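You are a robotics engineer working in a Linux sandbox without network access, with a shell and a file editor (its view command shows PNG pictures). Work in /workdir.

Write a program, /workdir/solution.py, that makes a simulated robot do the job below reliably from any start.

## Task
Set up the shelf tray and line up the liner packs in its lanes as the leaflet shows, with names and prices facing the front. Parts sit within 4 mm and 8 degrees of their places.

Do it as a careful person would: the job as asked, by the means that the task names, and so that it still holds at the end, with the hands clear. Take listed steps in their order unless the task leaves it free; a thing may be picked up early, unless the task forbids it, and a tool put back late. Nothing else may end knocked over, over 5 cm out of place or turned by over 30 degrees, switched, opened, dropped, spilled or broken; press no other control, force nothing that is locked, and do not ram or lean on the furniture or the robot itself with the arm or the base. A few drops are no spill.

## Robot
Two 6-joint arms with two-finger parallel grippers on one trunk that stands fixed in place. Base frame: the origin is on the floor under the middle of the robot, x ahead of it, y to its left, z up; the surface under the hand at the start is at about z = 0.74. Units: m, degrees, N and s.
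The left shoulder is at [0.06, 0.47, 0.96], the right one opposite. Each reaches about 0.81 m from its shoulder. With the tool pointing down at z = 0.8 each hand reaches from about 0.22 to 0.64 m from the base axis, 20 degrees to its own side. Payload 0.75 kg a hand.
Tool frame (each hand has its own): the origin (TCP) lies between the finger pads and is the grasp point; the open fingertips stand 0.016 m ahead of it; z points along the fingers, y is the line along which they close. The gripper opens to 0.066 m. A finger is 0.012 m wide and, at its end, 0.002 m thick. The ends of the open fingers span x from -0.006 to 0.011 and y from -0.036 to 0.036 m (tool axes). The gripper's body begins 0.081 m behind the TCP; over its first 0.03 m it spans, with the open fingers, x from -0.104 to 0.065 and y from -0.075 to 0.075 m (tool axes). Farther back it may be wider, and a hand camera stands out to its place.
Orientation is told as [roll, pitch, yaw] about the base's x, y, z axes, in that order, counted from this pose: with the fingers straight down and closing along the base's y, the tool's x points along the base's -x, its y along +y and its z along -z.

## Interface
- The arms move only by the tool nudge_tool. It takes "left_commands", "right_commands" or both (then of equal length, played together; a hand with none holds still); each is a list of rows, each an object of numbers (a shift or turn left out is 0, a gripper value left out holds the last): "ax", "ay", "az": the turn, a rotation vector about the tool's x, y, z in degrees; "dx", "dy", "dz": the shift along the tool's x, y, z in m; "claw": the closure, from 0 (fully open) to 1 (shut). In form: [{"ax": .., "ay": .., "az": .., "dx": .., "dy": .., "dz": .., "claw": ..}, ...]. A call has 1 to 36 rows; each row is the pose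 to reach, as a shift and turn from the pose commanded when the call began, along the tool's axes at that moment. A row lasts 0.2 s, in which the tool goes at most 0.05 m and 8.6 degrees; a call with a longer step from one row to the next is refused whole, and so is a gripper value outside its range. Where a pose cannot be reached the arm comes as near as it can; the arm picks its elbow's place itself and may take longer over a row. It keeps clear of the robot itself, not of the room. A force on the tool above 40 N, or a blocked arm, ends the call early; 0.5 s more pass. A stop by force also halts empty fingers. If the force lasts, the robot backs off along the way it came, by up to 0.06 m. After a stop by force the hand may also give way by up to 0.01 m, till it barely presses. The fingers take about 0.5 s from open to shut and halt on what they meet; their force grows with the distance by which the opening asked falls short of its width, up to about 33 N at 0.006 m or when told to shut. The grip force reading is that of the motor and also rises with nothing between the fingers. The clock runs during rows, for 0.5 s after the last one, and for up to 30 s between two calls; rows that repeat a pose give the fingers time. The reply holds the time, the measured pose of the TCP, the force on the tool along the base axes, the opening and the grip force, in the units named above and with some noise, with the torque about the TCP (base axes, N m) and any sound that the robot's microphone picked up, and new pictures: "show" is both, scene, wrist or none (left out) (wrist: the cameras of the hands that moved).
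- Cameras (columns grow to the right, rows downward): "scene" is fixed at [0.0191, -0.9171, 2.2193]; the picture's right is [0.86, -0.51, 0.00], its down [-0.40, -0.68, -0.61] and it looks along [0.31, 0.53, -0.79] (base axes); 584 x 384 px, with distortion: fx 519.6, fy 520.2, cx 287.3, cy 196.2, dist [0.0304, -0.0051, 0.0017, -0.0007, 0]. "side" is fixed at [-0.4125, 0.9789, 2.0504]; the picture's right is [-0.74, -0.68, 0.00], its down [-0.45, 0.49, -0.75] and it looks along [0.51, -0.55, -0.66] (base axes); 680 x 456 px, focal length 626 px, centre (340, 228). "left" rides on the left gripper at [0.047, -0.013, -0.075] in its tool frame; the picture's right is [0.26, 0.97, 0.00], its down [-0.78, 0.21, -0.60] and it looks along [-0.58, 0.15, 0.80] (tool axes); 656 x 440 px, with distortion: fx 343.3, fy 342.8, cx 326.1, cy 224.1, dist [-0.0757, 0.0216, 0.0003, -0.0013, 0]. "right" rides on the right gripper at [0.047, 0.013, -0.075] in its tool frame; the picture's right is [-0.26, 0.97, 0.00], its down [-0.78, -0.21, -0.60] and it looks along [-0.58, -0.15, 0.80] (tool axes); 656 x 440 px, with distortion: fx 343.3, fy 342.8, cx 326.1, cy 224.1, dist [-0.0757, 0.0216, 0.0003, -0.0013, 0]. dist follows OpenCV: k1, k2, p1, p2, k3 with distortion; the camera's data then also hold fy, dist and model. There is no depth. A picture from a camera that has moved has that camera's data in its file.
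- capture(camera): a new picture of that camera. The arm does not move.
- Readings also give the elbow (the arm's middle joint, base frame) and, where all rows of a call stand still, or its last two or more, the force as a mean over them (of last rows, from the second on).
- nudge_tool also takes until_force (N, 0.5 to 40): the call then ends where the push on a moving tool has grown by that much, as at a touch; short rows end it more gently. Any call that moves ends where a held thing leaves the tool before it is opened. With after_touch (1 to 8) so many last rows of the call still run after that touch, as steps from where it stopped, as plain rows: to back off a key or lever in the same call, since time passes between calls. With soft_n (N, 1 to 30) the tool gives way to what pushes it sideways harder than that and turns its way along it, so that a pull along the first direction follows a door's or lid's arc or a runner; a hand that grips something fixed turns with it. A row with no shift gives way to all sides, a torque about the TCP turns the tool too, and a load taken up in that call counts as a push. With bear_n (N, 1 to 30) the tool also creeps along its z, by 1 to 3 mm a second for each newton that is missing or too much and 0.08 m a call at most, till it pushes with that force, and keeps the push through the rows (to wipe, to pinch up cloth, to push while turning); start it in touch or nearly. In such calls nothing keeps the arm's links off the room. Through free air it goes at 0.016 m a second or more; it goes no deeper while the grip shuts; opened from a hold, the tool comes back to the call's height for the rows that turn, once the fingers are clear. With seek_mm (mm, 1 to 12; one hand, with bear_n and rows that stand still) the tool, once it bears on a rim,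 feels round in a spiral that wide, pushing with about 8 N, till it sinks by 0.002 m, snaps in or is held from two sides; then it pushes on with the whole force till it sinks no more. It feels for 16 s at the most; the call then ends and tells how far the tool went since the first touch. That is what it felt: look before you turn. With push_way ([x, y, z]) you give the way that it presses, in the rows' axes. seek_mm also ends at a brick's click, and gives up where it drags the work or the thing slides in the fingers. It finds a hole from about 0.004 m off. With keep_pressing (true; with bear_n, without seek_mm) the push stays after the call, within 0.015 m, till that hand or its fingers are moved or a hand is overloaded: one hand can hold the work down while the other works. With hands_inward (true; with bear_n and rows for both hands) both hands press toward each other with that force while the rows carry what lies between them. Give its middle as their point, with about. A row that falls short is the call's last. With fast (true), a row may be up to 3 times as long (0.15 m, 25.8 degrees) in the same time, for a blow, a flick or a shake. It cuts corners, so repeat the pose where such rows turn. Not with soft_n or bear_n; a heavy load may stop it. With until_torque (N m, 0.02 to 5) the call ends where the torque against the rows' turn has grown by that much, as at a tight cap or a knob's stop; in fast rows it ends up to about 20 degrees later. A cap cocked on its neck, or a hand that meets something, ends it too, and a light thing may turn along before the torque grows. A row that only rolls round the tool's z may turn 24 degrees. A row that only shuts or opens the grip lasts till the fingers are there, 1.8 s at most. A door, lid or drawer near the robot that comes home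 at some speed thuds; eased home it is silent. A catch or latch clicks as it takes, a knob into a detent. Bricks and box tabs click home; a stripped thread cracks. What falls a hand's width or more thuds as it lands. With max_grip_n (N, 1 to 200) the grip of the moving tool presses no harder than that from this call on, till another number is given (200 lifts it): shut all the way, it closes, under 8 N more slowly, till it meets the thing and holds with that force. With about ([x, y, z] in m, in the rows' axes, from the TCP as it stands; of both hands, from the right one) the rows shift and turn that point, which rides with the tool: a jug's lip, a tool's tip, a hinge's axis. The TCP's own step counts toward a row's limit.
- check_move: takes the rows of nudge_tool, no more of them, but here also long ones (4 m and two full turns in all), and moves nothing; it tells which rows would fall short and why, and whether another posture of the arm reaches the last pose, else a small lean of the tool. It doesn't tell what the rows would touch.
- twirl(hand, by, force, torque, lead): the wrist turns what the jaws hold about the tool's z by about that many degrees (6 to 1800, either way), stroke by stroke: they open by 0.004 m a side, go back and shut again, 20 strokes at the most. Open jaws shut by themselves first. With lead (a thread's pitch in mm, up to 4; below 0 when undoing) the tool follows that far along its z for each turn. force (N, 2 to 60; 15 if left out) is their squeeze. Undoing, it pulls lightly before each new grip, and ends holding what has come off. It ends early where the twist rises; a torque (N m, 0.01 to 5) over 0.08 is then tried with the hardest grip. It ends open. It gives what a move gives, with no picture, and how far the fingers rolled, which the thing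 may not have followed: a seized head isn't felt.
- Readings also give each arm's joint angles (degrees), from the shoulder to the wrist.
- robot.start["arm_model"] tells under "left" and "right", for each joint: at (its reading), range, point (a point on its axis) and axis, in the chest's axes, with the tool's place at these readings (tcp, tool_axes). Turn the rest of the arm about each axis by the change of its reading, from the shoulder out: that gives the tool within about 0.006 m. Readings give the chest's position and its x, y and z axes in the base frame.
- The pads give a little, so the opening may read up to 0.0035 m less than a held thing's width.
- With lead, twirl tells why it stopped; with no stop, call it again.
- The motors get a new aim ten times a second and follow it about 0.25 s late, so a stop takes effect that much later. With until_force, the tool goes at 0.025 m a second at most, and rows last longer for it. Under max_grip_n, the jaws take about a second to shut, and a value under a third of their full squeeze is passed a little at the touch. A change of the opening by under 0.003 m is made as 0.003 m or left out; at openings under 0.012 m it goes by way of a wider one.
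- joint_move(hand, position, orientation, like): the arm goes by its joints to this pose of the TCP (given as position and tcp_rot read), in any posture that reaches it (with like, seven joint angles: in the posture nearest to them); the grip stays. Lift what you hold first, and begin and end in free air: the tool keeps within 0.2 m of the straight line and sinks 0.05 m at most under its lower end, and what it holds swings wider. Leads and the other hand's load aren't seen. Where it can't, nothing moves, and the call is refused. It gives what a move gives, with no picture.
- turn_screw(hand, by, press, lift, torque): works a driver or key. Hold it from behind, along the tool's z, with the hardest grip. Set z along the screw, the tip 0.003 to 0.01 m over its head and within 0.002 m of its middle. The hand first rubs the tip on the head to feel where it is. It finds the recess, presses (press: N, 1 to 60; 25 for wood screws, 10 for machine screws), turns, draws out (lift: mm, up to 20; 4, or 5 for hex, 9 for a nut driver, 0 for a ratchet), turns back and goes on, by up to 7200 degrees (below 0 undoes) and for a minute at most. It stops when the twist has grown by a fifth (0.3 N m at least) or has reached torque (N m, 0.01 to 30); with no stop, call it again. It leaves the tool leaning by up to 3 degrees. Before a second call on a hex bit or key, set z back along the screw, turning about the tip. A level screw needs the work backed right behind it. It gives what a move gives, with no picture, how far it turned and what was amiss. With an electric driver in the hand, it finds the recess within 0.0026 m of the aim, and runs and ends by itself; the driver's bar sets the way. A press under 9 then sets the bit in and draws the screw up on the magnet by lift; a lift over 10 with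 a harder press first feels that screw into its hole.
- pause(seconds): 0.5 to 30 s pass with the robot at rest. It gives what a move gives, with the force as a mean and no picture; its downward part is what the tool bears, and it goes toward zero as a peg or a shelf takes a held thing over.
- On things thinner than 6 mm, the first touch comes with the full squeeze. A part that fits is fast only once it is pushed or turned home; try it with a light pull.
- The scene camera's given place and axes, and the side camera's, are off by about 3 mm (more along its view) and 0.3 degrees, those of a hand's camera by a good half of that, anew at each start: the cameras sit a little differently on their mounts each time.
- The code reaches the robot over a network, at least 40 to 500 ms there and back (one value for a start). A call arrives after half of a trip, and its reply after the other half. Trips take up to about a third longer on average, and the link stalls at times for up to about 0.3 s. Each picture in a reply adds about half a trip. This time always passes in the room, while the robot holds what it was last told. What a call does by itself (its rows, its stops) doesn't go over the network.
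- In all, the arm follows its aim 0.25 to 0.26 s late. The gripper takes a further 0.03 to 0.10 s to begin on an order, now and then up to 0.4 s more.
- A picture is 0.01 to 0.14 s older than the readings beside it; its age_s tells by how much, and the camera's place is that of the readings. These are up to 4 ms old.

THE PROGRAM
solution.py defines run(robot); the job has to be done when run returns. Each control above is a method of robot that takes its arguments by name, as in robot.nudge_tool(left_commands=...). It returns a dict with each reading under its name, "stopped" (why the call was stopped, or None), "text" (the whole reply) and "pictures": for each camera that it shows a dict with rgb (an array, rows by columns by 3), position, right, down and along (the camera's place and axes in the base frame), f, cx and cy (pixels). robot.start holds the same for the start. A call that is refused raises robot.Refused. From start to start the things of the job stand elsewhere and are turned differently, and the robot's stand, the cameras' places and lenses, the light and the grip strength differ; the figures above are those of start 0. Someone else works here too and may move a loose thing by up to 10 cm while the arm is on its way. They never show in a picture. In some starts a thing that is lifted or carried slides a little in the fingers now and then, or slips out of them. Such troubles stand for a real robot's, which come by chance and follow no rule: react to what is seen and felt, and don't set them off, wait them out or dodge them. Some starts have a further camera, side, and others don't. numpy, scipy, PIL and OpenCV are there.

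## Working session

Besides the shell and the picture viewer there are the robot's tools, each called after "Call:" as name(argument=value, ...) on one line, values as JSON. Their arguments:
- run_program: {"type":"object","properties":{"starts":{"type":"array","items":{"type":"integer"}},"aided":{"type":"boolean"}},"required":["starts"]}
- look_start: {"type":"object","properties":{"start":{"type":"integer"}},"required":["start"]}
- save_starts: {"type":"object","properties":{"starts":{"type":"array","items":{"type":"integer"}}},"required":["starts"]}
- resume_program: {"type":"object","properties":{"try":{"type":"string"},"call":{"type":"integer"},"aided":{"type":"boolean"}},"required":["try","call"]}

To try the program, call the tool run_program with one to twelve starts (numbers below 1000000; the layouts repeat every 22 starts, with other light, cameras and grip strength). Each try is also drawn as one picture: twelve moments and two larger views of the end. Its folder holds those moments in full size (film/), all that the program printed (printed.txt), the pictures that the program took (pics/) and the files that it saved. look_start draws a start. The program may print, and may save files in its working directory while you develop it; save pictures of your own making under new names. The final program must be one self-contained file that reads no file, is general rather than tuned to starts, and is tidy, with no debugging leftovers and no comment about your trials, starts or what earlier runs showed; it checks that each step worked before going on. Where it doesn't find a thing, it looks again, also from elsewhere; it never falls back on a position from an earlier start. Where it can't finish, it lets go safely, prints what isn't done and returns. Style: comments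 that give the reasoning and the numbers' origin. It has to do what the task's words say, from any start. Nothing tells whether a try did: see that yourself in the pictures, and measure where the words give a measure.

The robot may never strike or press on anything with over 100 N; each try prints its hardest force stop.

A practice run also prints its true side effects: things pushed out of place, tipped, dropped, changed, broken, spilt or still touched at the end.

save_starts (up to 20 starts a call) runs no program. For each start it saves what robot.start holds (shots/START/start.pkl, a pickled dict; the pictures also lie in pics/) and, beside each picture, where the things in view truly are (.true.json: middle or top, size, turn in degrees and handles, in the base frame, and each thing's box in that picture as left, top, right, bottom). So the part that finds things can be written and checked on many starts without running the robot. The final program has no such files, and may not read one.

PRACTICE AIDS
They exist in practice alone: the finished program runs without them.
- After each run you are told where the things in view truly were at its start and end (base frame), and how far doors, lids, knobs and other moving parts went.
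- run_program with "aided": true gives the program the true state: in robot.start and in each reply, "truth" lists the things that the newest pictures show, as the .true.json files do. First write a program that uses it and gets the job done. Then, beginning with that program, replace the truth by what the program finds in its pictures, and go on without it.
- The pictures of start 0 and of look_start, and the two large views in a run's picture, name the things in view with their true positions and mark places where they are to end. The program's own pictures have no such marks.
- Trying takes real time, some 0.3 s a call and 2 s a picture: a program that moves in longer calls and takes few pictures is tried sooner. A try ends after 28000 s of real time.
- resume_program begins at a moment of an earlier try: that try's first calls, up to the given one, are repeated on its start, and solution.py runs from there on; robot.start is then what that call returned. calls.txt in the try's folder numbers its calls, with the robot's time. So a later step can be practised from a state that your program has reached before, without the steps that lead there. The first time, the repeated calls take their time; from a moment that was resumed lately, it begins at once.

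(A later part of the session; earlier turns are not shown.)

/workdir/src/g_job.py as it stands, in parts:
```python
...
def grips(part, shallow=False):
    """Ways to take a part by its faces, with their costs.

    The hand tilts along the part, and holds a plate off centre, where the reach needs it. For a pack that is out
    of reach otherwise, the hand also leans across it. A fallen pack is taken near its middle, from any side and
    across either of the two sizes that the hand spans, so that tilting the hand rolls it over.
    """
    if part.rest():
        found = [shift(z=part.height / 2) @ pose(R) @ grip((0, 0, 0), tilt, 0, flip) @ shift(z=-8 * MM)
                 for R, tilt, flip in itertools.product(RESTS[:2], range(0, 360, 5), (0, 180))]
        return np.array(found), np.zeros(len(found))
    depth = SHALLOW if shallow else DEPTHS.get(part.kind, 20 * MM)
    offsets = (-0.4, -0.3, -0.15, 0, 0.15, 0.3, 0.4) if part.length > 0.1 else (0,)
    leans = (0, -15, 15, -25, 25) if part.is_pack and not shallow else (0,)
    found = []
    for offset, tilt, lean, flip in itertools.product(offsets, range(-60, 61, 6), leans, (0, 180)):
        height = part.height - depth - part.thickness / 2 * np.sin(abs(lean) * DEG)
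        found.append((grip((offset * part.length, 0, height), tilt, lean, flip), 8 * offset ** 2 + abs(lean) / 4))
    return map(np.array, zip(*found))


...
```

Call:
run_program(starts=[1,7,8,9,10,12], aided=true)

```text
start 1: the program ran to its end; ended at 939 s after 367 calls; force stops 0; side effects: none; picture: runs/028_start1/film.png
truly, at the start (base frame, m): lane divider middle [0.588, -0.16, 0.769], turned -90.0 degrees; lane divider middle [0.588, -0.21, 0.769], turned -90.0 degrees; lane divider middle [0.588, -0.26, 0.769], turned -90.0 degrees; tall back plate middle [0.588, -0.314, 0.783], turned 0.0 degrees; low front fence middle [0.588, -0.37, 0.767], turned 0.0 degrees; plain liner pack middle [0.656, 0.391, 0.778], turned 136.0 degrees; plain liner pack middle [0.658, 0.165, 0.778], turned -86.0 degrees; plain liner pack middle [0.561, 0.28, 0.778], turned 83.0 degrees; plain liner pack middle [0.448, 0.27, 0.778], turned -93.0 degrees; price ticket middle [0.418, -0.31, 0.766], turned -90.0 degrees; rose liner pack middle [0.658, 0.27, 0.778], turned -96.0 degrees; rose liner pack middle [0.569, 0.384, 0.778], turned 87.0 degrees; rose liner pack middle [0.553, 0.165, 0.778], turned -91.0 degrees; rose liner pack middle [0.448, 0.165, 0.778], turned -96.0 degrees; price ticket middle [0.418, -0.2, 0.766], turned -90.0 degrees; shelf tray middle [0.55, 0.0, 0.757], turned -90.0 degrees
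truly, at the end (base frame, m): lane divider middle [0.438, 0.086, 0.775], turned -90.0 degrees; lane divider middle [0.438, -0.002, 0.775], turned -90.0 degrees; lane divider middle [0.437, -0.091, 0.775], turned -90.0 degrees; tall back plate middle [0.569, -0.003, 0.789], turned 90.0 degrees; low front fence middle [0.588, -0.37, 0.767], turned 0.0 degrees; plain liner pack middle [0.396, 0.04, 0.784], turned -91.0 degrees; plain liner pack middle [0.658, 0.165, 0.778], turned -86.0 degrees; plain liner pack middle [0.468, 0.04, 0.784], turned -90.0 degrees; plain liner pack middle [0.525, 0.04, 0.784], turned -90.0 degrees; price ticket middle [0.418, -0.31, 0.766], turned -90.0 degrees; rose liner pack middle [0.658, 0.27, 0.778], turned -96.0 degrees; rose liner pack middle [0.569, 0.384, 0.778], turned 87.0 degrees; rose liner pack middle [0.553, 0.165, 0.778], turned -91.0 degrees; rose liner pack middle [0.448, 0.165, 0.778], turned -96.0 degrees; price ticket middle [0.418, -0.2, 0.766], turned -90.0 degrees; shelf tray middle [0.43, -0.002, 0.757], turned -90.0 degrees
.3   0.   -0.1  -0. ] tip [  0.  -30.   29.5] tilt 0 lean -0 cam 0.4
[273] DONE plain pack [ 1.8 -0.9 -0.2 -0.  -0.   0.1] TRUE [ 2.2 -2.   1. ] yaw -90.0 tilt 0 t 708.7
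[273] grasp L plain pack[564,280,748,83] tip [ 0.  0. 39.] tilt 12 lean -0 cam 0.2
[283]  put at [25.8 44.2  5.5] tip [ 0.1 -0.  38.4] tilt 12 lean -0 cam 0.2
[296]   released plain pack[460,42,753,-90] true-est [-2.3 -1.7  1.4] yaw -90.0 tilt 0
[296] push left [ 1.1 -9.6 -0.5 -0.1  0.1 -0.1] tip [  0.  -30.   29.5] tilt 0 lean -0 cam 0.2
[319] DONE plain pack [ 2.   0.9 -0.2 -0.  -0.1  0. ] TRUE [2.2 0.2 1. ] yaw -90.0 tilt 0 t 819.5
[319] grasp L plain pack[659,391,748,136] tip [ 0.  0. 39.] tilt -18 lean 0 cam 0.3
[330]  put at [  1.7 302.7  -0.7] tip [ 1.  -0.  37.8] tilt -18 lean 0 cam 0.3
[342]   released plain pack[437,301,748,91] true-est [-1.3 -0.7  0.4] yaw 90.0 tilt 0
[342] grasp L plain pack[437,301,748,91] tip [ 0.  0. 39.] tilt 0 lean 0 cam 0.0
[352]  put at [-33.4  44.2   5.5] tip [ 0.6 -0.  39.1] tilt -0 lean -0 cam -0.0
[367]   released plain pack[399,41,754,-91] true-est [-3.4 -0.8  0.2] yaw -91.0 tilt 0
[367] slide [array([  1.9, -11.9,   0.8,  -0.1,   0. ,  -1. ])]
Traceback (most recent call last):
  File "solution.py", line 1995, in dev_run
    try: main(r)
         ~~~~^^^
  File "solution.py", line 1954, in main
    def main(r): real_run(r)
                 ~~~~~~~~^^^
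  File "solution.py", line 1909, in run
    job.assemble()
    ~~~~~~~~~~~~^^
  File "solution.py", line 1901, in assemble
    self.complete(self.places[:-3])
    ~~~~~~~~~~~~~^^^^^^^^^^^^^^^^^^
  File "solution.py", line 1876, in complete
    self.insist(self.fill, place)
    ~~~~~~~~~~~^^^^^^^^^^^^^^^^^^
  File "solution.py", line 1850, in insist
    return action(*arguments)
  File "solution.py", line 1967, in g
    r=f(self,*a,**k)
  File "solution.py", line 1967, in g
    r=f(self,*a,**k)
  File "solution.py", line 1866, in fill
    self.line_up(place)
    ~~~~~~~~~~~~^^^^^^^
  File "solution.py", line 1816, in line_up
    self.slide(part, place.world() @ place.entry if pusher else place.world())
    ~~~~~~~~~~^^^^^^^^^^^^^^^^^^^^^^^^^^^^^^^^^^^^^^^^^^^^^^^^^^^^^^^^^^^^^^^^
  File "solution.py", line 1967, in g
    r=f(self,*a,**k)
  File "solution.py", line 1795, in slide
    for arm, G in self.easiest(grips(part, shallow=True)[0], part.world(), goal.world())[:1]:
                               ~~~~~~~~~~~~~~~~~~~~~~~~~^^^
TypeError: 'map' object is not subscriptable
calls 367 time 938.4 cpu 47

start 7: the program ran to its end; ended at 2390 s after 990 calls; force stops 1, the hardest at 40 N; side effects: none; picture: runs/028_start7/film.png
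truly, at the start (base frame, m): lane divider middle [0.588, -0.11, 0.769], turned -90.0 degrees; lane divider middle [0.588, -0.16, 0.769], turned -90.0 degrees; lane divider middle [0.588, -0.21, 0.769], turned -90.0 degrees; tall back plate middle [0.588, -0.264, 0.783], turned 0.0 degrees; low front fence middle [0.588, -0.32, 0.767], turned 0.0 degrees; plain liner pack middle [0.658, 0.425, 0.778], turned -86.0 degrees; plain liner pack middle [0.645, 0.198, 0.778], turned 9.0 degrees; plain liner pack middle [0.553, 0.32, 0.778], turned -90.0 degrees; plain liner pack middle [0.448, 0.32, 0.778], turned -93.0 degrees; price ticket middle [0.418, -0.26, 0.766], turned -90.0 degrees; rose liner pack middle [0.658, 0.32, 0.778], turned -96.0 degrees; rose liner pack middle [0.55, 0.444, 0.778], turned 5.0 degrees; rose liner pack middle [0.553, 0.215, 0.778], turned -91.0 degrees; rose liner pack middle [0.448, 0.215, 0.778], turned -96.0 degrees; price ticket middle [0.418, -0.15, 0.766], turned -90.0 degrees; security tag middle [0.248, -0.64, 0.75], turned -110.0 degrees
truly, at the end (base frame, m): lane divider middle [0.559, 0.138, 0.775], turned 90.0 degrees; lane divider middle [0.56, 0.051, 0.775], turned -90.0 degrees; lane divider middle [0.56, -0.037, 0.775], turned -90.0 degrees; tall back plate middle [0.689, 0.05, 0.789], turned 90.0 degrees; low front fence middle [0.432, 0.052, 0.773], turned 90.0 degrees; plain liner pack middle [0.472, 0.095, 0.784], turned -90.0 degrees; plain liner pack middle [0.53, 0.094, 0.784], turned -90.0 degrees; plain liner pack middle [0.59, 0.093, 0.784], turned -90.0 degrees; plain liner pack middle [0.648, 0.092, 0.784], turned -90.0 degrees; price ticket middle [0.417, 0.096, 0.772], turned -90.0 degrees; rose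 liner pack middle [0.47, 0.008, 0.784], turned -90.0 degrees; rose liner pack middle [0.53, 0.007, 0.784], turned -90.0 degrees; rose liner pack middle [0.647, 0.006, 0.784], turned -90.0 degrees; rose liner pack middle [0.589, 0.006, 0.784], turned -90.0 degrees; price ticket middle [0.416, 0.008, 0.772], turned -90.0 degrees; security tag middle [0.248, -0.64, 0.75], turned -110.0 degrees
leased plain ticket[416,95,754,-90] true-est [0.8 0.5 0.5] yaw -90.0 tilt 3
[939] DONE plain ticket [ 0.1  1.3  0.4 -2.2 -0.   0. ] TRUE [-0.8  1.8  0.5] yaw -90.0 tilt 3 t 2272.7
[939] grasp R rose ticket[415,-150,748,-90] tip [ 0.  0. 22.] tilt -12 lean 0 cam 0.2
[950]  put at [-136.8  -44.2    5.5] tip [ 0.9 -0.  21.5] tilt -12 lean 0 cam 0.2
[958]     fit rose ticket BAD 0.83 n=10 moved [ 0.1 -0.1 -0.1 -0.1 -0.2  0. ] sd [1.8 0.8 1.6 1.1 1.9 0.5]
[962]   released rose ticket[415,7,753,-90] true-est [0.8 0.6 0.5] yaw -90.0 tilt 0
[962] DONE rose ticket [-0.5  0.6  0.4 -0.6 -0.  -0.1] TRUE [-1.2  0.8  0.5] yaw -90.0 tilt 0 t 2330.4
[985]     fit plain ticket BAD 0.00 n=0 moved [0. 0. 0. 0. 0. 0.] sd [2.  3.  0.5 4.  0.2 0.7]
[985]     fit plain ticket BAD 0.00 n=0 moved [0. 0. 0. 0. 0. 0.] sd [2.  2.  5.  4.  4.  0.7]
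[985]    measure l False plain ticket[416,96,753,-90]  true-est [1.  0.4 0.5] yaw -90.0 tilt 3
[989] INSPECT back plate True [-0.4 -0.2  0.4  0.8  0.1 -0. ] TRUE [ 1.  -0.9  0.5] yaw 90.0 tilt 0
[989] INSPECT divider True [ 0.1 -2.5 -0.1  3.4  0.1  0.1] TRUE [-1.  -1.4  0.5] yaw 90.0 tilt 0
[989] INSPECT divider True [ 0.9 -2.   0.2  2.9 -0.   0.2] TRUE [0.  0.  0.5] yaw -90.0 tilt 0
[989] INSPECT divider True [ 1.  -0.   0.5 -2.2 -0.  -0.1] TRUE [0.  0.4 0.5] yaw -90.0 tilt 0
[989] INSPECT plain pack True [ 0.7 -1.1 -0.2 -0.1 -0.   0.2] TRUE [ 3.2 -1.   1. ] yaw -90.0 tilt 0
[989] INSPECT plain pack True [ 0.4 -0.4 -0.2 -0.  -0.   0.1] TRUE [2.2 0.2 1. ] yaw -90.0 tilt 0
[989] INSPECT plain pack True [ 0.3 -1.3 -0.3 -0.1  0.1  0.7] TRUE [ 1.2 -0.6  1. ] yaw -90.0 tilt 0
[989] INSPECT plain pack True [-0.5  0.  -0.5 -0.1 -0.   0.8] TRUE [0.2 0.6 1. ] yaw -90.0 tilt 0
[989] INSPECT rose pack True [-1.  -2.1 -0.7  0.   0.   2.2] TRUE [ 0.8 -2.   1. ] yaw -90.0 tilt 0
[989] INSPECT rose pack True [-0.4 -0.5 -0.4 -0.1 -0.   0.5] TRUE [ 0.8 -0.8  1. ] yaw -90.0 tilt 0
[989] INSPECT rose pack True [-1.  -0.7 -0.5 -0.1  0.1  0.1] TRUE [-0.2 -0.6  1. ] yaw -90.0 tilt 0
[989] INSPECT rose pack True [-2.1 -1.2 -0.4 -0.1  0.   0.9] TRUE [-1.2 -1.4  1. ] yaw -90.0 tilt 0
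[989] INSPECT fence True [ 0.9 -1.6 -0.   4.6  0.  -0. ] TRUE [-1.   2.   0.5] yaw 90.0 tilt 5
[989] INSPECT plain ticket True [-0.2  1.8 -0.  -0.  -0.   0. ] TRUE [-0.8  1.8  0.5] yaw -90.0 tilt 3
[989] INSPECT rose ticket True [-0.6  0.4  0.1 -0.8 -0.  -0.1] TRUE [-1.2  0.8  0.5] yaw -90.0 tilt 0
[989] FREE HANDS after None
All parts are in their places.
calls 990 time 2389.4 cpu 84

start 8: the program ran to its end; ended at 1245 s after 504 calls; force stops 1, the hardest at 40 N; side effects: none; picture: runs/028_start8/film.png
truly, at the start (base frame, m): lane divider middle [0.588, -0.11, 0.769], turned -90.0 degrees; lane divider middle [0.588, -0.16, 0.769], turned -90.0 degrees; lane divider middle [0.588, -0.21, 0.769], turned -90.0 degrees; tall back plate middle [0.588, -0.263, 0.783], turned 0.0 degrees; low front fence middle [0.588, -0.32, 0.767], turned 0.0 degrees; plain liner pack middle [0.657, 0.414, 0.778], turned -101.0 degrees; plain liner pack middle [0.658, 0.215, 0.778], turned -86.0 degrees; plain liner pack middle [0.54, 0.328, 0.778], turned 13.0 degrees; plain liner pack middle [0.448, 0.32, 0.778], turned -93.0 degrees; price ticket middle [0.418, -0.26, 0.766], turned -90.0 degrees; rose liner pack middle [0.658, 0.32, 0.778], turned -96.0 degrees; rose liner pack middle [0.553, 0.425, 0.778], turned -92.0 degrees; rose liner pack middle [0.553, 0.215, 0.778], turned -91.0 degrees; rose liner pack middle [0.448, 0.215, 0.778], turned -96.0 degrees; price ticket middle [0.418, -0.15, 0.766], turned -90.0 degrees; shelf tray middle [0.55, 0.05, 0.757], turned -90.0 degrees
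truly, at the end (base frame, m): lane divider middle [0.44, 0.138, 0.775], turned -90.0 degrees; lane divider middle [0.441, 0.049, 0.775], turned -90.0 degrees; lane divider middle [0.441, -0.039, 0.775], turned -90.0 degrees; tall back plate middle [0.57, 0.05, 0.789], turned 90.0 degrees; low front fence middle [0.588, -0.32, 0.767], turned 0.0 degrees; plain liner pack middle [0.41, 0.093, 0.784], turned -90.0 degrees; plain liner pack middle [0.344, 0.091, 0.784], turned -90.0 degrees; plain liner pack middle [0.528, 0.095, 0.784], turned -90.0 degrees; plain liner pack middle [0.469, 0.094, 0.784], turned -89.0 degrees; price ticket middle [0.418, -0.26, 0.766], turned -90.0 degrees; rose liner pack middle [0.658, 0.32, 0.778], turned -96.0 degrees; rose liner pack middle [0.553, 0.425, 0.778], turned -92.0 degrees; rose liner pack middle [0.553, 0.215, 0.778], turned -91.0 degrees; rose liner pack middle [0.448, 0.215, 0.778], turned -96.0 degrees; price ticket middle [0.418, -0.15, 0.766], turned -90.0 degrees; shelf tray middle [0.432, 0.051, 0.757], turned -90.0 degrees
 -0 cam -0.0
[409]   released plain pack[460,98,753,-89] true-est [-5.3 -3.1  1. ] yaw -89.0 tilt 0
[409] push left [  0.4 -13.9  -0.   -0.1  -0.1   0.5] tip [  0.  -30.   29.5] tilt 0 lean -0 cam 0.2
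[431] DONE plain pack [ 0.9  0.3  0.2 -0.1 -0.1  0. ] TRUE [ 1.2 -0.8  1. ] yaw -89.0 tilt 0 t 1079.0
[431] grasp L plain pack[662,420,748,-101] tip [ 0.   0.  32.4] tilt 0 lean 15 cam 0.0
[442]  put at [-33.4  44.2   5.5] tip [ 0.1 -0.  29.8] tilt 0 lean 12 cam -0.0
[456]   released plain pack[401,97,754,-90] true-est [-4.6 -3.5  0.9] yaw -90.0 tilt 0
[456] push left [  0.7 -13.8   0.3  -0.1  -0.1  -0.2] tip [  0.  -30.   29.5] tilt 0 lean -0 cam 0.2
[479] DONE plain pack [ 1.5 -1.  -0.1 -0.1 -0.2 -0.5] TRUE [ 2.2 -0.6  1. ] yaw -90.0 tilt 0 t 1188.6
[479] grasp L plain pack[663,220,748,-85] tip [ 0.   0.  32.4] tilt 18 lean 14 cam -0.3
[489]  put at [-86.6  44.2   5.5] tip [-1. -0. 32.] tilt 18 lean 11 cam -0.3
[491]    measure l False plain pack[351,97,839,-89] held true-est [-6.  -4.   0.7] yaw -90.0 tilt 2
[504]   released plain pack[348,95,754,-90] true-est [-4.3 -3.9  0.5] yaw -90.0 tilt 0
[504] slide [array([ 3.2, -7.1,  0.4, -0.1, -0.2, -0.4])]
Traceback (most recent call last):
  File "solution.py", line 1995, in dev_run
    try: main(r)
         ~~~~^^^
  File "solution.py", line 1954, in main
    def main(r): real_run(r)
                 ~~~~~~~~^^^
  File "solution.py", line 1909, in run
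    job.assemble()
    ~~~~~~~~~~~~^^
  File "solution.py", line 1901, in assemble
    self.complete(self.places[:-3])
    ~~~~~~~~~~~~~^^^^^^^^^^^^^^^^^^
  File "solution.py", line 1876, in complete
    self.insist(self.fill, place)
    ~~~~~~~~~~~^^^^^^^^^^^^^^^^^^
  File "solution.py", line 1850, in insist
    return action(*arguments)
  File "solution.py", line 1967, in g
    r=f(self,*a,**k)
  File "solution.py", line 1967, in g
    r=f(self,*a,**k)
  File "solution.py", line 1866, in fill
    self.line_up(place)
    ~~~~~~~~~~~~^^^^^^^
  File "solution.py", line 1816, in line_up
    self.slide(part, place.world() @ place.entry if pusher else place.world())
    ~~~~~~~~~~^^^^^^^^^^^^^^^^^^^^^^^^^^^^^^^^^^^^^^^^^^^^^^^^^^^^^^^^^^^^^^^^
  File "solution.py", line 1967, in g
    r=f(self,*a,**k)
  File "solution.py", line 1795, in slide
    for arm, G in self.easiest(grips(part, shallow=True)[0], part.world(), goal.world())[:1]:
                               ~~~~~~~~~~~~~~~~~~~~~~~~~^^^
TypeError: 'map' object is not subscriptable
calls 504 time 1244.1 cpu 45

start 9: the program ran to its end; ended at 1755 s after 733 calls; force stops 0; side effects: none; picture: runs/028_start9/film.png
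truly, at the start (base frame, m): lane divider middle [0.588, -0.11, 0.769], turned -90.0 degrees; lane divider middle [0.588, -0.16, 0.769], turned -90.0 degrees; lane divider middle [0.588, -0.21, 0.769], turned -90.0 degrees; tall back plate middle [0.588, -0.264, 0.783], turned 0.0 degrees; low front fence middle [0.588, -0.32, 0.767], turned 0.0 degrees; plain liner pack middle [0.658, 0.425, 0.778], turned -86.0 degrees; plain liner pack middle [0.633, 0.197, 0.778], turned -174.0 degrees; plain liner pack middle [0.553, 0.32, 0.778], turned -90.0 degrees; plain liner pack middle [0.448, 0.32, 0.778], turned -93.0 degrees; price ticket middle [0.418, -0.26, 0.766], turned -90.0 degrees; rose liner pack middle [0.647, 0.301, 0.778], turned -177.0 degrees; rose liner pack middle [0.553, 0.425, 0.778], turned -92.0 degrees; rose liner pack middle [0.553, 0.215, 0.778], turned -91.0 degrees; rose liner pack middle [0.448, 0.215, 0.778], turned -96.0 degrees; price ticket middle [0.418, -0.15, 0.766], turned -90.0 degrees; shelf tray middle [0.55, 0.05, 0.757], turned -90.0 degrees
truly, at the end (base frame, m): lane divider middle [0.435, 0.052, 0.775], turned -90.0 degrees; lane divider middle [0.436, -0.036, 0.775], turned -90.0 degrees; lane divider middle [0.436, 0.141, 0.775], turned -90.0 degrees; tall back plate middle [0.567, 0.051, 0.789], turned 90.0 degrees; low front fence middle [0.588, -0.32, 0.767], turned 0.0 degrees; plain liner pack middle [0.406, 0.095, 0.784], turned -90.0 degrees; plain liner pack middle [0.346, 0.097, 0.784], turned -90.0 degrees; plain liner pack middle [0.523, 0.097, 0.784], turned -89.0 degrees; plain liner pack middle [0.466, 0.096, 0.784], turned -90.0 degrees; price ticket middle [0.418, -0.26, 0.766], turned -90.0 degrees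; rose liner pack middle [0.341, 0.009, 0.784], turned -90.0 degrees; rose liner pack middle [0.524, 0.007, 0.784], turned -89.0 degrees; rose liner pack middle [0.465, 0.007, 0.784], turned -90.0 degrees; rose liner pack middle [0.407, 0.006, 0.784], turned -90.0 degrees; price ticket middle [0.418, -0.15, 0.766], turned -90.0 degrees; shelf tray middle [0.428, 0.051, 0.757], turned -90.0 degrees
left [ -0.2 -10.5   0.3   0.    0.   -0. ] tip [  0.  -30.   29.5] tilt 0 lean -0 cam 0.3
[637] DONE rose pack [ 0.6 -0.3  0.2  0.  -0.   0. ] TRUE [-0.2 -1.8  1. ] yaw -90.0 tilt 0 t 1540.7
[637] grasp L rose pack[443,213,748,-97] tip [ 0.  0. 39.] tilt 6 lean -0 cam 0.1
[649]  put at [-33.4 -44.2   5.5] tip [-0.3 -0.  39.7] tilt 6 lean -0 cam 0.1
[662]   released rose pack[390,5,753,-91] true-est [4.1 1.2 1.3] yaw -90.0 tilt 0
[662] push left [  0.5 -11.7  -0.3   0.    0.   -0.5] tip [  0.  -30.   29.5] tilt 0 lean -0 cam 0.2
[685] DONE rose pack [ 1.3  0.6 -0.3 -0.   0.  -0.4] TRUE [0.8 0.4 1. ] yaw -90.0 tilt 0 t 1652.9
[685] grasp L rose pack[644,299,748,-176] tip [ 0.  0. 39.] tilt -30 lean 0 cam 0.5
[695]  put at [  5.  208.1  -0.1] tip [-0. -0. 37.] tilt -30 lean 0 cam 0.5
[711]   released rose pack[426,259,748,0] true-est [4.4 1.5 0.2] yaw 0.0 tilt 0
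[711] grasp L rose pack[426,259,748,0] tip [ 0.  0. 39.] tilt 0 lean 0 cam 0.0
[721]  put at [-86.6 -44.2   5.5] tip [ 0.4  0.  39.2] tilt 0 lean 0 cam -0.0
[733]   released rose pack[337,8,754,-90] true-est [4.1 0.5 0.9] yaw -90.0 tilt 0
[733] slide [array([-2.3, -5.5,  0.1,  0.1, -0. , -0.2])]
Traceback (most recent call last):
  File "solution.py", line 1995, in dev_run
    try: main(r)
         ~~~~^^^
  File "solution.py", line 1954, in main
    def main(r): real_run(r)
                 ~~~~~~~~^^^
  File "solution.py", line 1909, in run
    job.assemble()
    ~~~~~~~~~~~~^^
  File "solution.py", line 1901, in assemble
    self.complete(self.places[:-3])
    ~~~~~~~~~~~~~^^^^^^^^^^^^^^^^^^
  File "solution.py", line 1876, in complete
    self.insist(self.fill, place)
    ~~~~~~~~~~~^^^^^^^^^^^^^^^^^^
  File "solution.py", line 1850, in insist
    return action(*arguments)
  File "solution.py", line 1967, in g
    r=f(self,*a,**k)
  File "solution.py", line 1967, in g
    r=f(self,*a,**k)
  File "solution.py", line 1866, in fill
    self.line_up(place)
    ~~~~~~~~~~~~^^^^^^^
  File "solution.py", line 1816, in line_up
    self.slide(part, place.world() @ place.entry if pusher else place.world())
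    ~~~~~~~~~~^^^^^^^^^^^^^^^^^^^^^^^^^^^^^^^^^^^^^^^^^^^^^^^^^^^^^^^^^^^^^^^^
  File "solution.py", line 1967, in g
    r=f(self,*a,**k)
  File "solution.py", line 1795, in slide
    for arm, G in self.easiest(grips(part, shallow=True)[0], part.world(), goal.world())[:1]:
                               ~~~~~~~~~~~~~~~~~~~~~~~~~^^^
TypeError: 'map' object is not subscriptable
calls 733 time 1754.6 cpu 72

start 10: the program ran to its end; ended at 779 s after 298 calls; force stops 0; side effects: none; picture: runs/028_start10/film.png
truly, at the start (base frame, m): lane divider middle [0.588, -0.11, 0.769], turned -90.0 degrees; lane divider middle [0.588, -0.16, 0.769], turned -90.0 degrees; lane divider middle [0.588, -0.21, 0.769], turned -90.0 degrees; tall back plate middle [0.588, -0.264, 0.783], turned 0.0 degrees; low front fence middle [0.588, -0.32, 0.767], turned 0.0 degrees; plain liner pack middle [0.658, 0.425, 0.778], turned -86.0 degrees; plain liner pack middle [0.658, 0.215, 0.778], turned -86.0 degrees; plain liner pack middle [0.562, 0.307, 0.778], turned -103.0 degrees; plain liner pack middle [0.432, 0.328, 0.778], turned -132.0 degrees; price ticket middle [0.418, -0.26, 0.766], turned -90.0 degrees; rose liner pack middle [0.658, 0.32, 0.778], turned -96.0 degrees; rose liner pack middle [0.553, 0.425, 0.778], turned -92.0 degrees; rose liner pack middle [0.553, 0.215, 0.778], turned -91.0 degrees; rose liner pack middle [0.466, 0.226, 0.778], turned 121.0 degrees; price ticket middle [0.418, -0.15, 0.766], turned -90.0 degrees
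truly, at the end (base frame, m): lane divider middle [0.588, -0.11, 0.769], turned -90.0 degrees; lane divider middle [0.588, -0.16, 0.769], turned -90.0 degrees; lane divider middle [0.588, -0.209, 0.769], turned -90.0 degrees; tall back plate middle [0.542, -0.273, 0.76], turned 8.0 degrees; low front fence middle [0.588, -0.32, 0.767], turned 0.0 degrees; plain liner pack middle [0.658, 0.425, 0.778], turned -86.0 degrees; plain liner pack middle [0.658, 0.215, 0.778], turned -86.0 degrees; plain liner pack middle [0.562, 0.307, 0.778], turned -103.0 degrees; plain liner pack middle [0.432, 0.328, 0.778], turned -132.0 degrees; price ticket middle [0.418, -0.26, 0.766], turned -90.0 degrees; rose liner pack middle [0.658, 0.32, 0.778], turned -96.0 degrees; rose liner pack middle [0.553, 0.425, 0.778], turned -92.0 degrees; rose liner pack middle [0.553, 0.215, 0.778], turned -91.0 degrees; rose liner pack middle [0.466, 0.226, 0.778], turned 121.0 degrees; price ticket middle [0.418, -0.15, 0.766], turned -90.0 degrees; security tag middle [0.248, -0.64, 0.75], turned -110.0 degrees
call 96 stopped: stopped in row 8 (right hand): the held thing left the tool; the commanded pose is now the measured one
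[96] FORGET back plate[513,-129,833,32] held
[102]     fit back plate BAD 0.07 n=4 moved [-0.  -1.1 -0.   0.1 -0.   0.2] sd [6.8 2.  0.2 1.  0.1 1.4]
[110]     fit back plate BAD 0.17 n=6 moved [-51.1  -1.1  -0.    0.1   0.   -0.6] sd [4.6 3.1 0.2 1.  0.1 2.2]
[123]     fit back plate BAD 0.00 n=0 moved [-1.   0.1  0.  -0.  -0.   0. ] sd [23.8  5.1  0.2  1.   0.1  2.7]
[123]     fit back plate BAD 0.00 n=0 moved [ 0.6 -0.2  0.   0.   0.   0.1] sd [4.3 4.9 0.2 1.  0.1 1.8]
[162] survey -> 14 missing ['back plate']
[162] FREE HANDS after Stuck('no back plate is to be seen')
[174]     fit back plate BAD 0.16 n=5 moved [ 1.7 -1.8 -0.   0.1 -0.   0.3] sd [7.  2.  0.2 1.  0.1 1.3]
[187]     fit back plate BAD 0.00 n=0 moved [-24.5   1.8   0.   -0.1   0.   -0.6] sd [6.5 1.5 0.2 1.  0.1 1. ]
[213]     fit back plate BAD 0.00 n=0 moved [0. 0. 0. 0. 0. 0.] sd [5.  2.5 0.2 1.  0.1 2. ]
[213]     fit back plate BAD 0.00 n=0 moved [0. 0. 0. 0. 0. 0.] sd [5.  2.7 0.2 1.  0.1 2. ]
[213]     fit back plate BAD 0.00 n=0 moved [0. 0. 0. 0. 0. 0.] sd [6.  3.  0.2 1.  0.1 2. ]
[221]     fit back plate BAD 0.00 n=0 moved [0. 0. 0. 0. 0. 0.] sd [31.   3.5  0.2  1.   0.1  2.9]
[221]     fit back plate BAD 0.00 n=0 moved [0. 0. 0. 0. 0. 0.] sd [31.   4.1  0.2  1.   0.1  2.9]
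[230] survey -> 14 missing ['back plate']
[230] FREE HANDS after Stuck('no back plate is to be seen')
[232]     fit back plate BAD 0.11 n=9 moved [-13.5   1.5   0.   -0.1  -0.    1.2] sd [1.5 1.3 0.2 1.  0.1 0.6]
[234]     fit back plate BAD 0.12 n=7 moved [ 1.3 -1.1 -0.   0.  -0.  -0.1] sd [2.8 1.5 0.2 1.  0.1 0.9]
[250]     fit back plate BAD 0.62 n=31 moved [-0.8 -2.9 -0.   0.3  0.  -0.1] sd [4.1 1.2 0.2 0.9 0.1 0.5]
[257]     fit back plate BAD 0.00 n=0 moved [-5.6  0.3 -0.  -0.  -0.  -0.1] sd [6.5 4.8 0.2 1.  0.1 2.4]
[288]     fit back plate BAD 0.00 n=0 moved [0. 0. 0. 0. 0. 0.] sd [31.   3.   0.2  1.   0.1  2.9]
[288]     fit back plate BAD 0.00 n=0 moved [0. 0. 0. 0. 0. 0.] sd [31.   4.1  0.2  1.   0.1  2.9]
[296] survey -> 14 missing ['back plate']
[296] FREE HANDS after Stuck('no back plate is to be seen')
Not finished: no back plate is to be seen.
[296] FREE HANDS after None
Not in place: back plate, divider, divider, divider, plain pack, plain pack, plain pack, plain pack, rose pack, rose pack, rose pack, rose pack, fence, plain ticket, rose ticket.
calls 298 time 778.8 cpu 33

start 12: the program ran to its end; ended at 968 s after 401 calls; force stops 0; side effects: none; picture: runs/028_start12/film.png
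truly, at the start (base frame, m): lane divider middle [0.588, -0.11, 0.769], turned -90.0 degrees; lane divider middle [0.588, -0.16, 0.769], turned -90.0 degrees; lane divider middle [0.588, -0.21, 0.769], turned -90.0 degrees; tall back plate middle [0.588, -0.263, 0.783], turned 0.0 degrees; low front fence middle [0.588, -0.32, 0.767], turned 0.0 degrees; plain liner pack middle [0.658, 0.425, 0.778], turned -86.0 degrees; plain liner pack middle [0.658, 0.215, 0.778], turned -86.0 degrees; plain liner pack middle [0.553, 0.32, 0.778], turned -90.0 degrees; plain liner pack middle [0.448, 0.32, 0.778], turned -93.0 degrees; price ticket middle [0.418, -0.26, 0.766], turned -90.0 degrees; rose liner pack middle [0.658, 0.32, 0.778], turned -96.0 degrees; rose liner pack middle [0.563, 0.443, 0.778], turned -48.0 degrees; rose liner pack middle [0.553, 0.215, 0.778], turned -91.0 degrees; rose liner pack middle [0.448, 0.215, 0.778], turned -96.0 degrees; price ticket middle [0.418, -0.15, 0.766], turned -90.0 degrees; shelf tray middle [0.55, 0.05, 0.757], turned -90.0 degrees
truly, at the end (base frame, m): lane divider middle [0.435, 0.14, 0.775], turned -90.0 degrees; lane divider middle [0.437, 0.051, 0.775], turned -90.0 degrees; lane divider middle [0.436, -0.037, 0.775], turned -90.0 degrees; tall back plate middle [0.567, 0.051, 0.789], turned 90.0 degrees; low front fence middle [0.588, -0.32, 0.767], turned 0.0 degrees; plain liner pack middle [0.395, 0.097, 0.784], turned -90.0 degrees; plain liner pack middle [0.658, 0.215, 0.778], turned -86.0 degrees; plain liner pack middle [0.465, 0.096, 0.784], turned -90.0 degrees; plain liner pack middle [0.525, 0.096, 0.784], turned -90.0 degrees; price ticket middle [0.418, -0.26, 0.766], turned -90.0 degrees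; rose liner pack middle [0.658, 0.32, 0.778], turned -96.0 degrees; rose liner pack middle [0.563, 0.443, 0.778], turned -48.0 degrees; rose liner pack middle [0.553, 0.215, 0.778], turned -91.0 degrees; rose liner pack middle [0.448, 0.215, 0.778], turned -96.0 degrees; price ticket middle [0.418, -0.15, 0.766], turned -90.0 degrees; shelf tray middle [0.428, 0.051, 0.757], turned -90.0 degrees
tip [ 0.  0. 39.] tilt 18 lean -0 cam 0.3
[290]  put at [85.  44.2  5.5] tip [ 1.1 -0.  38.3] tilt 18 lean -0 cam 0.3
[306]   released plain pack[505,97,754,-90] true-est [ 9.1 -0.9  0.9] yaw -90.0 tilt 0
[306] push left [ -0.8 -10.2  -0.3  -0.   -0.2   0.1] tip [  0.  -30.   29.5] tilt 0 lean -0 cam 0.2
[329] DONE plain pack [-0.4  0.5 -0.   0.1 -0.2 -0.2] TRUE [-0.8  0.   1. ] yaw -90.0 tilt 0 t 815.3
[329] grasp L plain pack[544,321,748,-90] tip [ 0.  0. 39.] tilt 0 lean 0 cam 0.0
[339]  put at [25.8 44.2  5.5] tip [ 0.   0.  39.7] tilt 0 lean -0 cam -0.0
[351]   released plain pack[443,96,754,-89] true-est [9.5 0.1 0.9] yaw -89.0 tilt 0
[351] push left [ -0.6 -13.3  -0.3  -0.   -0.2   0.7] tip [  0.  -30.   29.5] tilt 0 lean -0 cam 0.2
[373] DONE plain pack [-0.8 -0.1 -0.1 -0.  -0.2 -0. ] TRUE [-0.8 -0.8  1. ] yaw -90.0 tilt 0 t 907.6
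[373] grasp L plain pack[649,427,748,-86] tip [ 0.   0.  32.4] tilt -12 lean 15 cam 0.2
[387]  put at [-33.4  44.2   5.5] tip [-0.5 -0.  35.2] tilt -12 lean 12 cam 0.2
[401]   released plain pack[385,98,754,-91] true-est [10.2 -1.   0.9] yaw -90.0 tilt 0
[401] slide [array([ -2.1, -12.1,  -0. ,  -0.1,  -0. ,  -1.2])]
Traceback (most recent call last):
  File "solution.py", line 1995, in dev_run
    try: main(r)
         ~~~~^^^
  File "solution.py", line 1954, in main
    def main(r): real_run(r)
                 ~~~~~~~~^^^
  File "solution.py", line 1909, in run
    job.assemble()
    ~~~~~~~~~~~~^^
  File "solution.py", line 1901, in assemble
    self.complete(self.places[:-3])
    ~~~~~~~~~~~~~^^^^^^^^^^^^^^^^^^
  File "solution.py", line 1876, in complete
    self.insist(self.fill, place)
    ~~~~~~~~~~~^^^^^^^^^^^^^^^^^^
  File "solution.py", line 1850, in insist
    return action(*arguments)
  File "solution.py", line 1967, in g
    r=f(self,*a,**k)
  File "solution.py", line 1967, in g
    r=f(self,*a,**k)
  File "solution.py", line 1866, in fill
    self.line_up(place)
    ~~~~~~~~~~~~^^^^^^^
  File "solution.py", line 1816, in line_up
    self.slide(part, place.world() @ place.entry if pusher else place.world())
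    ~~~~~~~~~~^^^^^^^^^^^^^^^^^^^^^^^^^^^^^^^^^^^^^^^^^^^^^^^^^^^^^^^^^^^^^^^^
  File "solution.py", line 1967, in g
    r=f(self,*a,**k)
  File "solution.py", line 1795, in slide
    for arm, G in self.easiest(grips(part, shallow=True)[0], part.world(), goal.world())[:1]:
                               ~~~~~~~~~~~~~~~~~~~~~~~~~^^^
TypeError: 'map' object is not subscriptable
calls 401 time 967.1 cpu 33
```

```bash
cd /workdir && sed -i 's/    return map(np.array, zip(\*found))/    return [np.array(column) for column in zip(*found)]/' src/g_job.py && head -30 runs/028_start10/printed.txt | cut -c1-220; sed -n 88,100p runs/028_start10/calls.txt | cut -c1-200; grep -l "left the tool" runs/*/printed.txt | while read f; do echo $f; grep -n -B3 -A1 "left the tool" $f | cut -c1-170; done
```

```text
[3]     fit tray BAD 0.25 n=30 moved [-1.2  0.3 -0.   0.  -0.   0.9] sd [1.8 1.2 0.1 0.  0.  0.7]
[3]     fit tray BAD 0.28 n=34 moved [-3.7 -0.2 -0.  -0.  -0.  -0.5] sd [1.4 1.3 0.1 0.  0.  0.7]
[3]     fit tray BAD 0.27 n=31 moved [ 1.9 -0.8  0.   0.   0.   0.4] sd [1.9 1.5 0.1 0.  0.  0.8]
[3]     fit tray BAD 0.33 n=38 moved [-1.8 -2.   0.  -0.  -0.   0.3] sd [1.2 1.3 0.1 0.  0.  0.6]
[3]     fit tray BAD 0.25 n=30 moved [-0.2 -1.6  0.   0.  -0.  -0.2] sd [1.4 1.6 0.1 0.  0.  0.8]
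[3]     fit tray BAD 0.23 n=28 moved [-3.3 -1.3 -0.  -0.   0.  -0.2] sd [1.8 1.4 0.1 0.  0.  0.9]
[3]     fit tray BAD 0.31 n=28 moved [-5.3  0.4 -0.   0.  -0.  -0. ] sd [1.2 2.3 0.1 0.  0.  0.8]
[3]     fit tray BAD 0.30 n=27 moved [-4.5  1.7 -0.  -0.   0.   0.8] sd [1.4 2.8 0.1 0.  0.  1.2]
[3]     fit tray BAD 0.26 n=31 moved [-2.2  2.5 -0.  -0.   0.   1. ] sd [1.7 1.3 0.1 0.  0.  0.7]
[3]     fit tray BAD 0.25 n=22 moved [ 0.4  4.  -0.   0.  -0.   0.2] sd [1.5 2.8 0.1 0.  0.  1.1]
[3]     fit tray BAD 0.17 n=15 moved [-0.8  1.4 -0.   0.   0.  -0.4] sd [1.8 4.8 0.1 0.  0.  1.3]
[3]     fit tray BAD 0.32 n=26 moved [-4.4  1.1 -0.   0.   0.   0.4] sd [1.5 2.2 0.1 0.  0.  0.9]
[4] tray at [547.   49.7] 0.06514183539268824
[22] calibrated left [ 0.4  0.1 -0.1 -0.5  2.3 -4. ] [ 1.9 -2.  -0.3] mount [-0.1  1.   1.2 -0.   0.   0. ]
[41] calibrated right [-0.6 -0.5 -0.1  1.9 -1.7  3.1] [-8.1 -2.   1. ] mount [-0.1 -0.3  2.4 -0.  -0.   0. ]
[54]     fit rose ticket BAD 0.00 n=0 moved [0. 0. 0. 0. 0. 0.] sd [8.9 4.9 0.2 1.  0.1 5.9]
[54]     fit plain ticket BAD 0.20 n=3 moved [-0.  -1.7 -0.   0.   0.  -0.1] sd [1.6 1.  0.2 1.  0.1 2. ]
[54]     fit plain ticket BAD 0.00 n=0 moved [0. 0. 0. 0. 0. 0.] sd [5.1 7.1 0.2 1.  0.1 6.6]
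[54]     fit plain ticket BAD 0.00 n=0 moved [0. 0. 0. 0. 0. 0.] sd [12.4  6.2  0.2  1.   0.1 10.8]
[54]     fit plain ticket BAD 0.00 n=0 moved [0. 0. 0. 0. 0. 0.] sd [11.8  4.1  0.2  1.   0.1 10.4]
[56]     fit rose ticket BAD 0.52 n=12 moved [ 1.8  0.1  0.  -0.1  0.  -3.6] sd [3.6 0.7 0.2 0.9 0.1 1.7]
[56]     fit plain ticket BAD 0.55 n=11 moved [-1.1  7.   0.  -0.1  0.   0.1] sd [2.9 0.8 0.2 1.  0.1 1.7]
[59]     fit plain ticket BAD 0.00 n=0 moved [-8.3 -8.5 -0.   0.1  0.  -8. ] sd [11.9  5.1  0.2  1.   0.1 10.5]
[59]     fit plain ticket BAD 0.00 n=0 moved [ 9.2 -8.5  0.   0.2 -0.  -5. ] sd [10.5  6.8  0.2  1.   0.1  9.8]
[59]     fit plain ticket BAD 0.00 n=0 moved [-1.3 -8.5  0.   0.1  0.  -1.7] sd [6.  6.  0.2 1.  0.1 8. ]
[61]     fit plain ticket BAD 0.00 n=0 moved [0. 0. 0. 0. 0. 0.] sd [9.  5.  0.2 1.  0.1 9.1]
[61]     fit plain ticket BAD 0.00 n=0 moved [0. 0. 0. 0. 0. 0.] sd [12.5  5.5  0.2  1.   0.1 10.8]
[61]     fit plain ticket BAD 0.00 n=0 moved [0. 0. 0. 0. 0. 0.] sd [11.2  6.6  0.2  1.   0.1 10.1]
[61]     fit plain ticket BAD 0.00 n=0 moved [0. 0. 0. 0. 0. 0.] sd [10.4  7.1  0.2  1.   0.1  9.7]
[64]     fit plain ticket BAD 0.00 n=0 moved [0. 0. 0. 0. 0. 0.] sd [8.3 5.8 0.2 1.  0.1 8.8]
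88 244.9 s capture
89 252.8 s nudge_tool
90 254.1 s nudge_tool
91 256.3 s nudge_tool
92 258.8 s nudge_tool
93 260.4 s nudge_tool
94 262.7 s nudge_tool
95 265.3 s nudge_tool
96 268.1 s nudge_tool
97 269.6 s nudge_tool
98 270.5 s joint_move
99 273.6 s nudge_tool
100 273.7 s capture
runs/016_start0/printed.txt
162-[478]       line l z 83 miss [ 0.1 -0.5  0.8] [-0.2 -0.1 -0.1] F [6.7, -4.2, -0.3]
163-[479]       line l z 55 miss [0.2 0.  0. ] [0.  0.1 0. ] F [-10.0, 6.3, -1.5]
164-[481]       line l z 75 miss [-0.1 -0.7 -1.5] [-0.1 -0.1 -0.3] F [19.3, -11.6, 0.0]
165:  !! call 482 stopped: stopped in row 6 (left hand): the held thing left the tool; the commanded pose is now the measured one
166-[482]       line l z 140 miss [ 0.6  0.1 -5.3] [ 0.1 -0.1 -0.1] F [-6.4, 3.7, -2.5]
runs/020_start11/printed.txt
64-[267]   released plain pack[526,-3,753,-89] true-est [ 0.1 -3.2  1.9] yaw -89.0 tilt 0
65-[267] DONE plain pack [ 0.5 -0.4 -1.  -0.1  0.   0.4]  t 699.5
66-[267] grasp L plain pack[445,223,749,-93] tip [ 0.  0. 39.] tilt 24 lean -0 cam 0.4
67:  !! call 277 stopped: stopped in row 9 (left hand): the held thing left the tool; the commanded pose is now the measured one
68-[277] FORGET plain pack[448,221,836,-93] held
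runs/022_start5/printed.txt
57-[258]   picked False gap 65.9
58-[260] survey -> 15 missing []
59-[260] grasp L plain pack[433,416,748,-95] tip [ 0.  0. 39.] tilt 12 lean -0 cam 0.2
60:  !! call 270 stopped: stopped in row 6 (left hand): the held thing left the tool; the commanded pose is now the measured one
61-[270] FORGET plain pack[433,415,821,-95] held
runs/022_start6/printed.txt
68-[391]   released plain pack[457,102,754,-90] true-est [ 8.  -4.4  1. ] yaw -89.0 tilt 0
69-[391] DONE plain pack [-0.6 -0.3 -0.2 -0.  -0.2  0.1] TRUE [-1.8 -0.8  1. ] yaw -89.0 tilt 0 t 1065.9
70-[391] grasp L plain pack[652,430,748,-86] tip [ 0.   0.  32.4] tilt 0 lean 15 cam 0.0
71:  !! call 401 stopped: stopped in row 7 (left hand): the held thing left the tool; the commanded pose is now the measured one
72-[401] FORGET plain pack[655,432,834,-86] held
runs/028_start10/printed.txt
40-[85] tray off goal by [-1.  -0.1  0.5  0.  -0.  -0.1]
41-[85] grasp R back plate[585,-264,748,0] tip [-28.8   0.   46. ] tilt 0 lean 0 cam 0.0
42-[95]  put at [-122.     0.     5.5] tip [-28.5  -0.   45.6] tilt -0 lean -0 cam 0.0
43:  !! call 96 stopped: stopped in row 8 (right hand): the held thing left the tool; the commanded pose is now the measured one
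44-[96] FORGET back plate[513,-129,833,32] held
```

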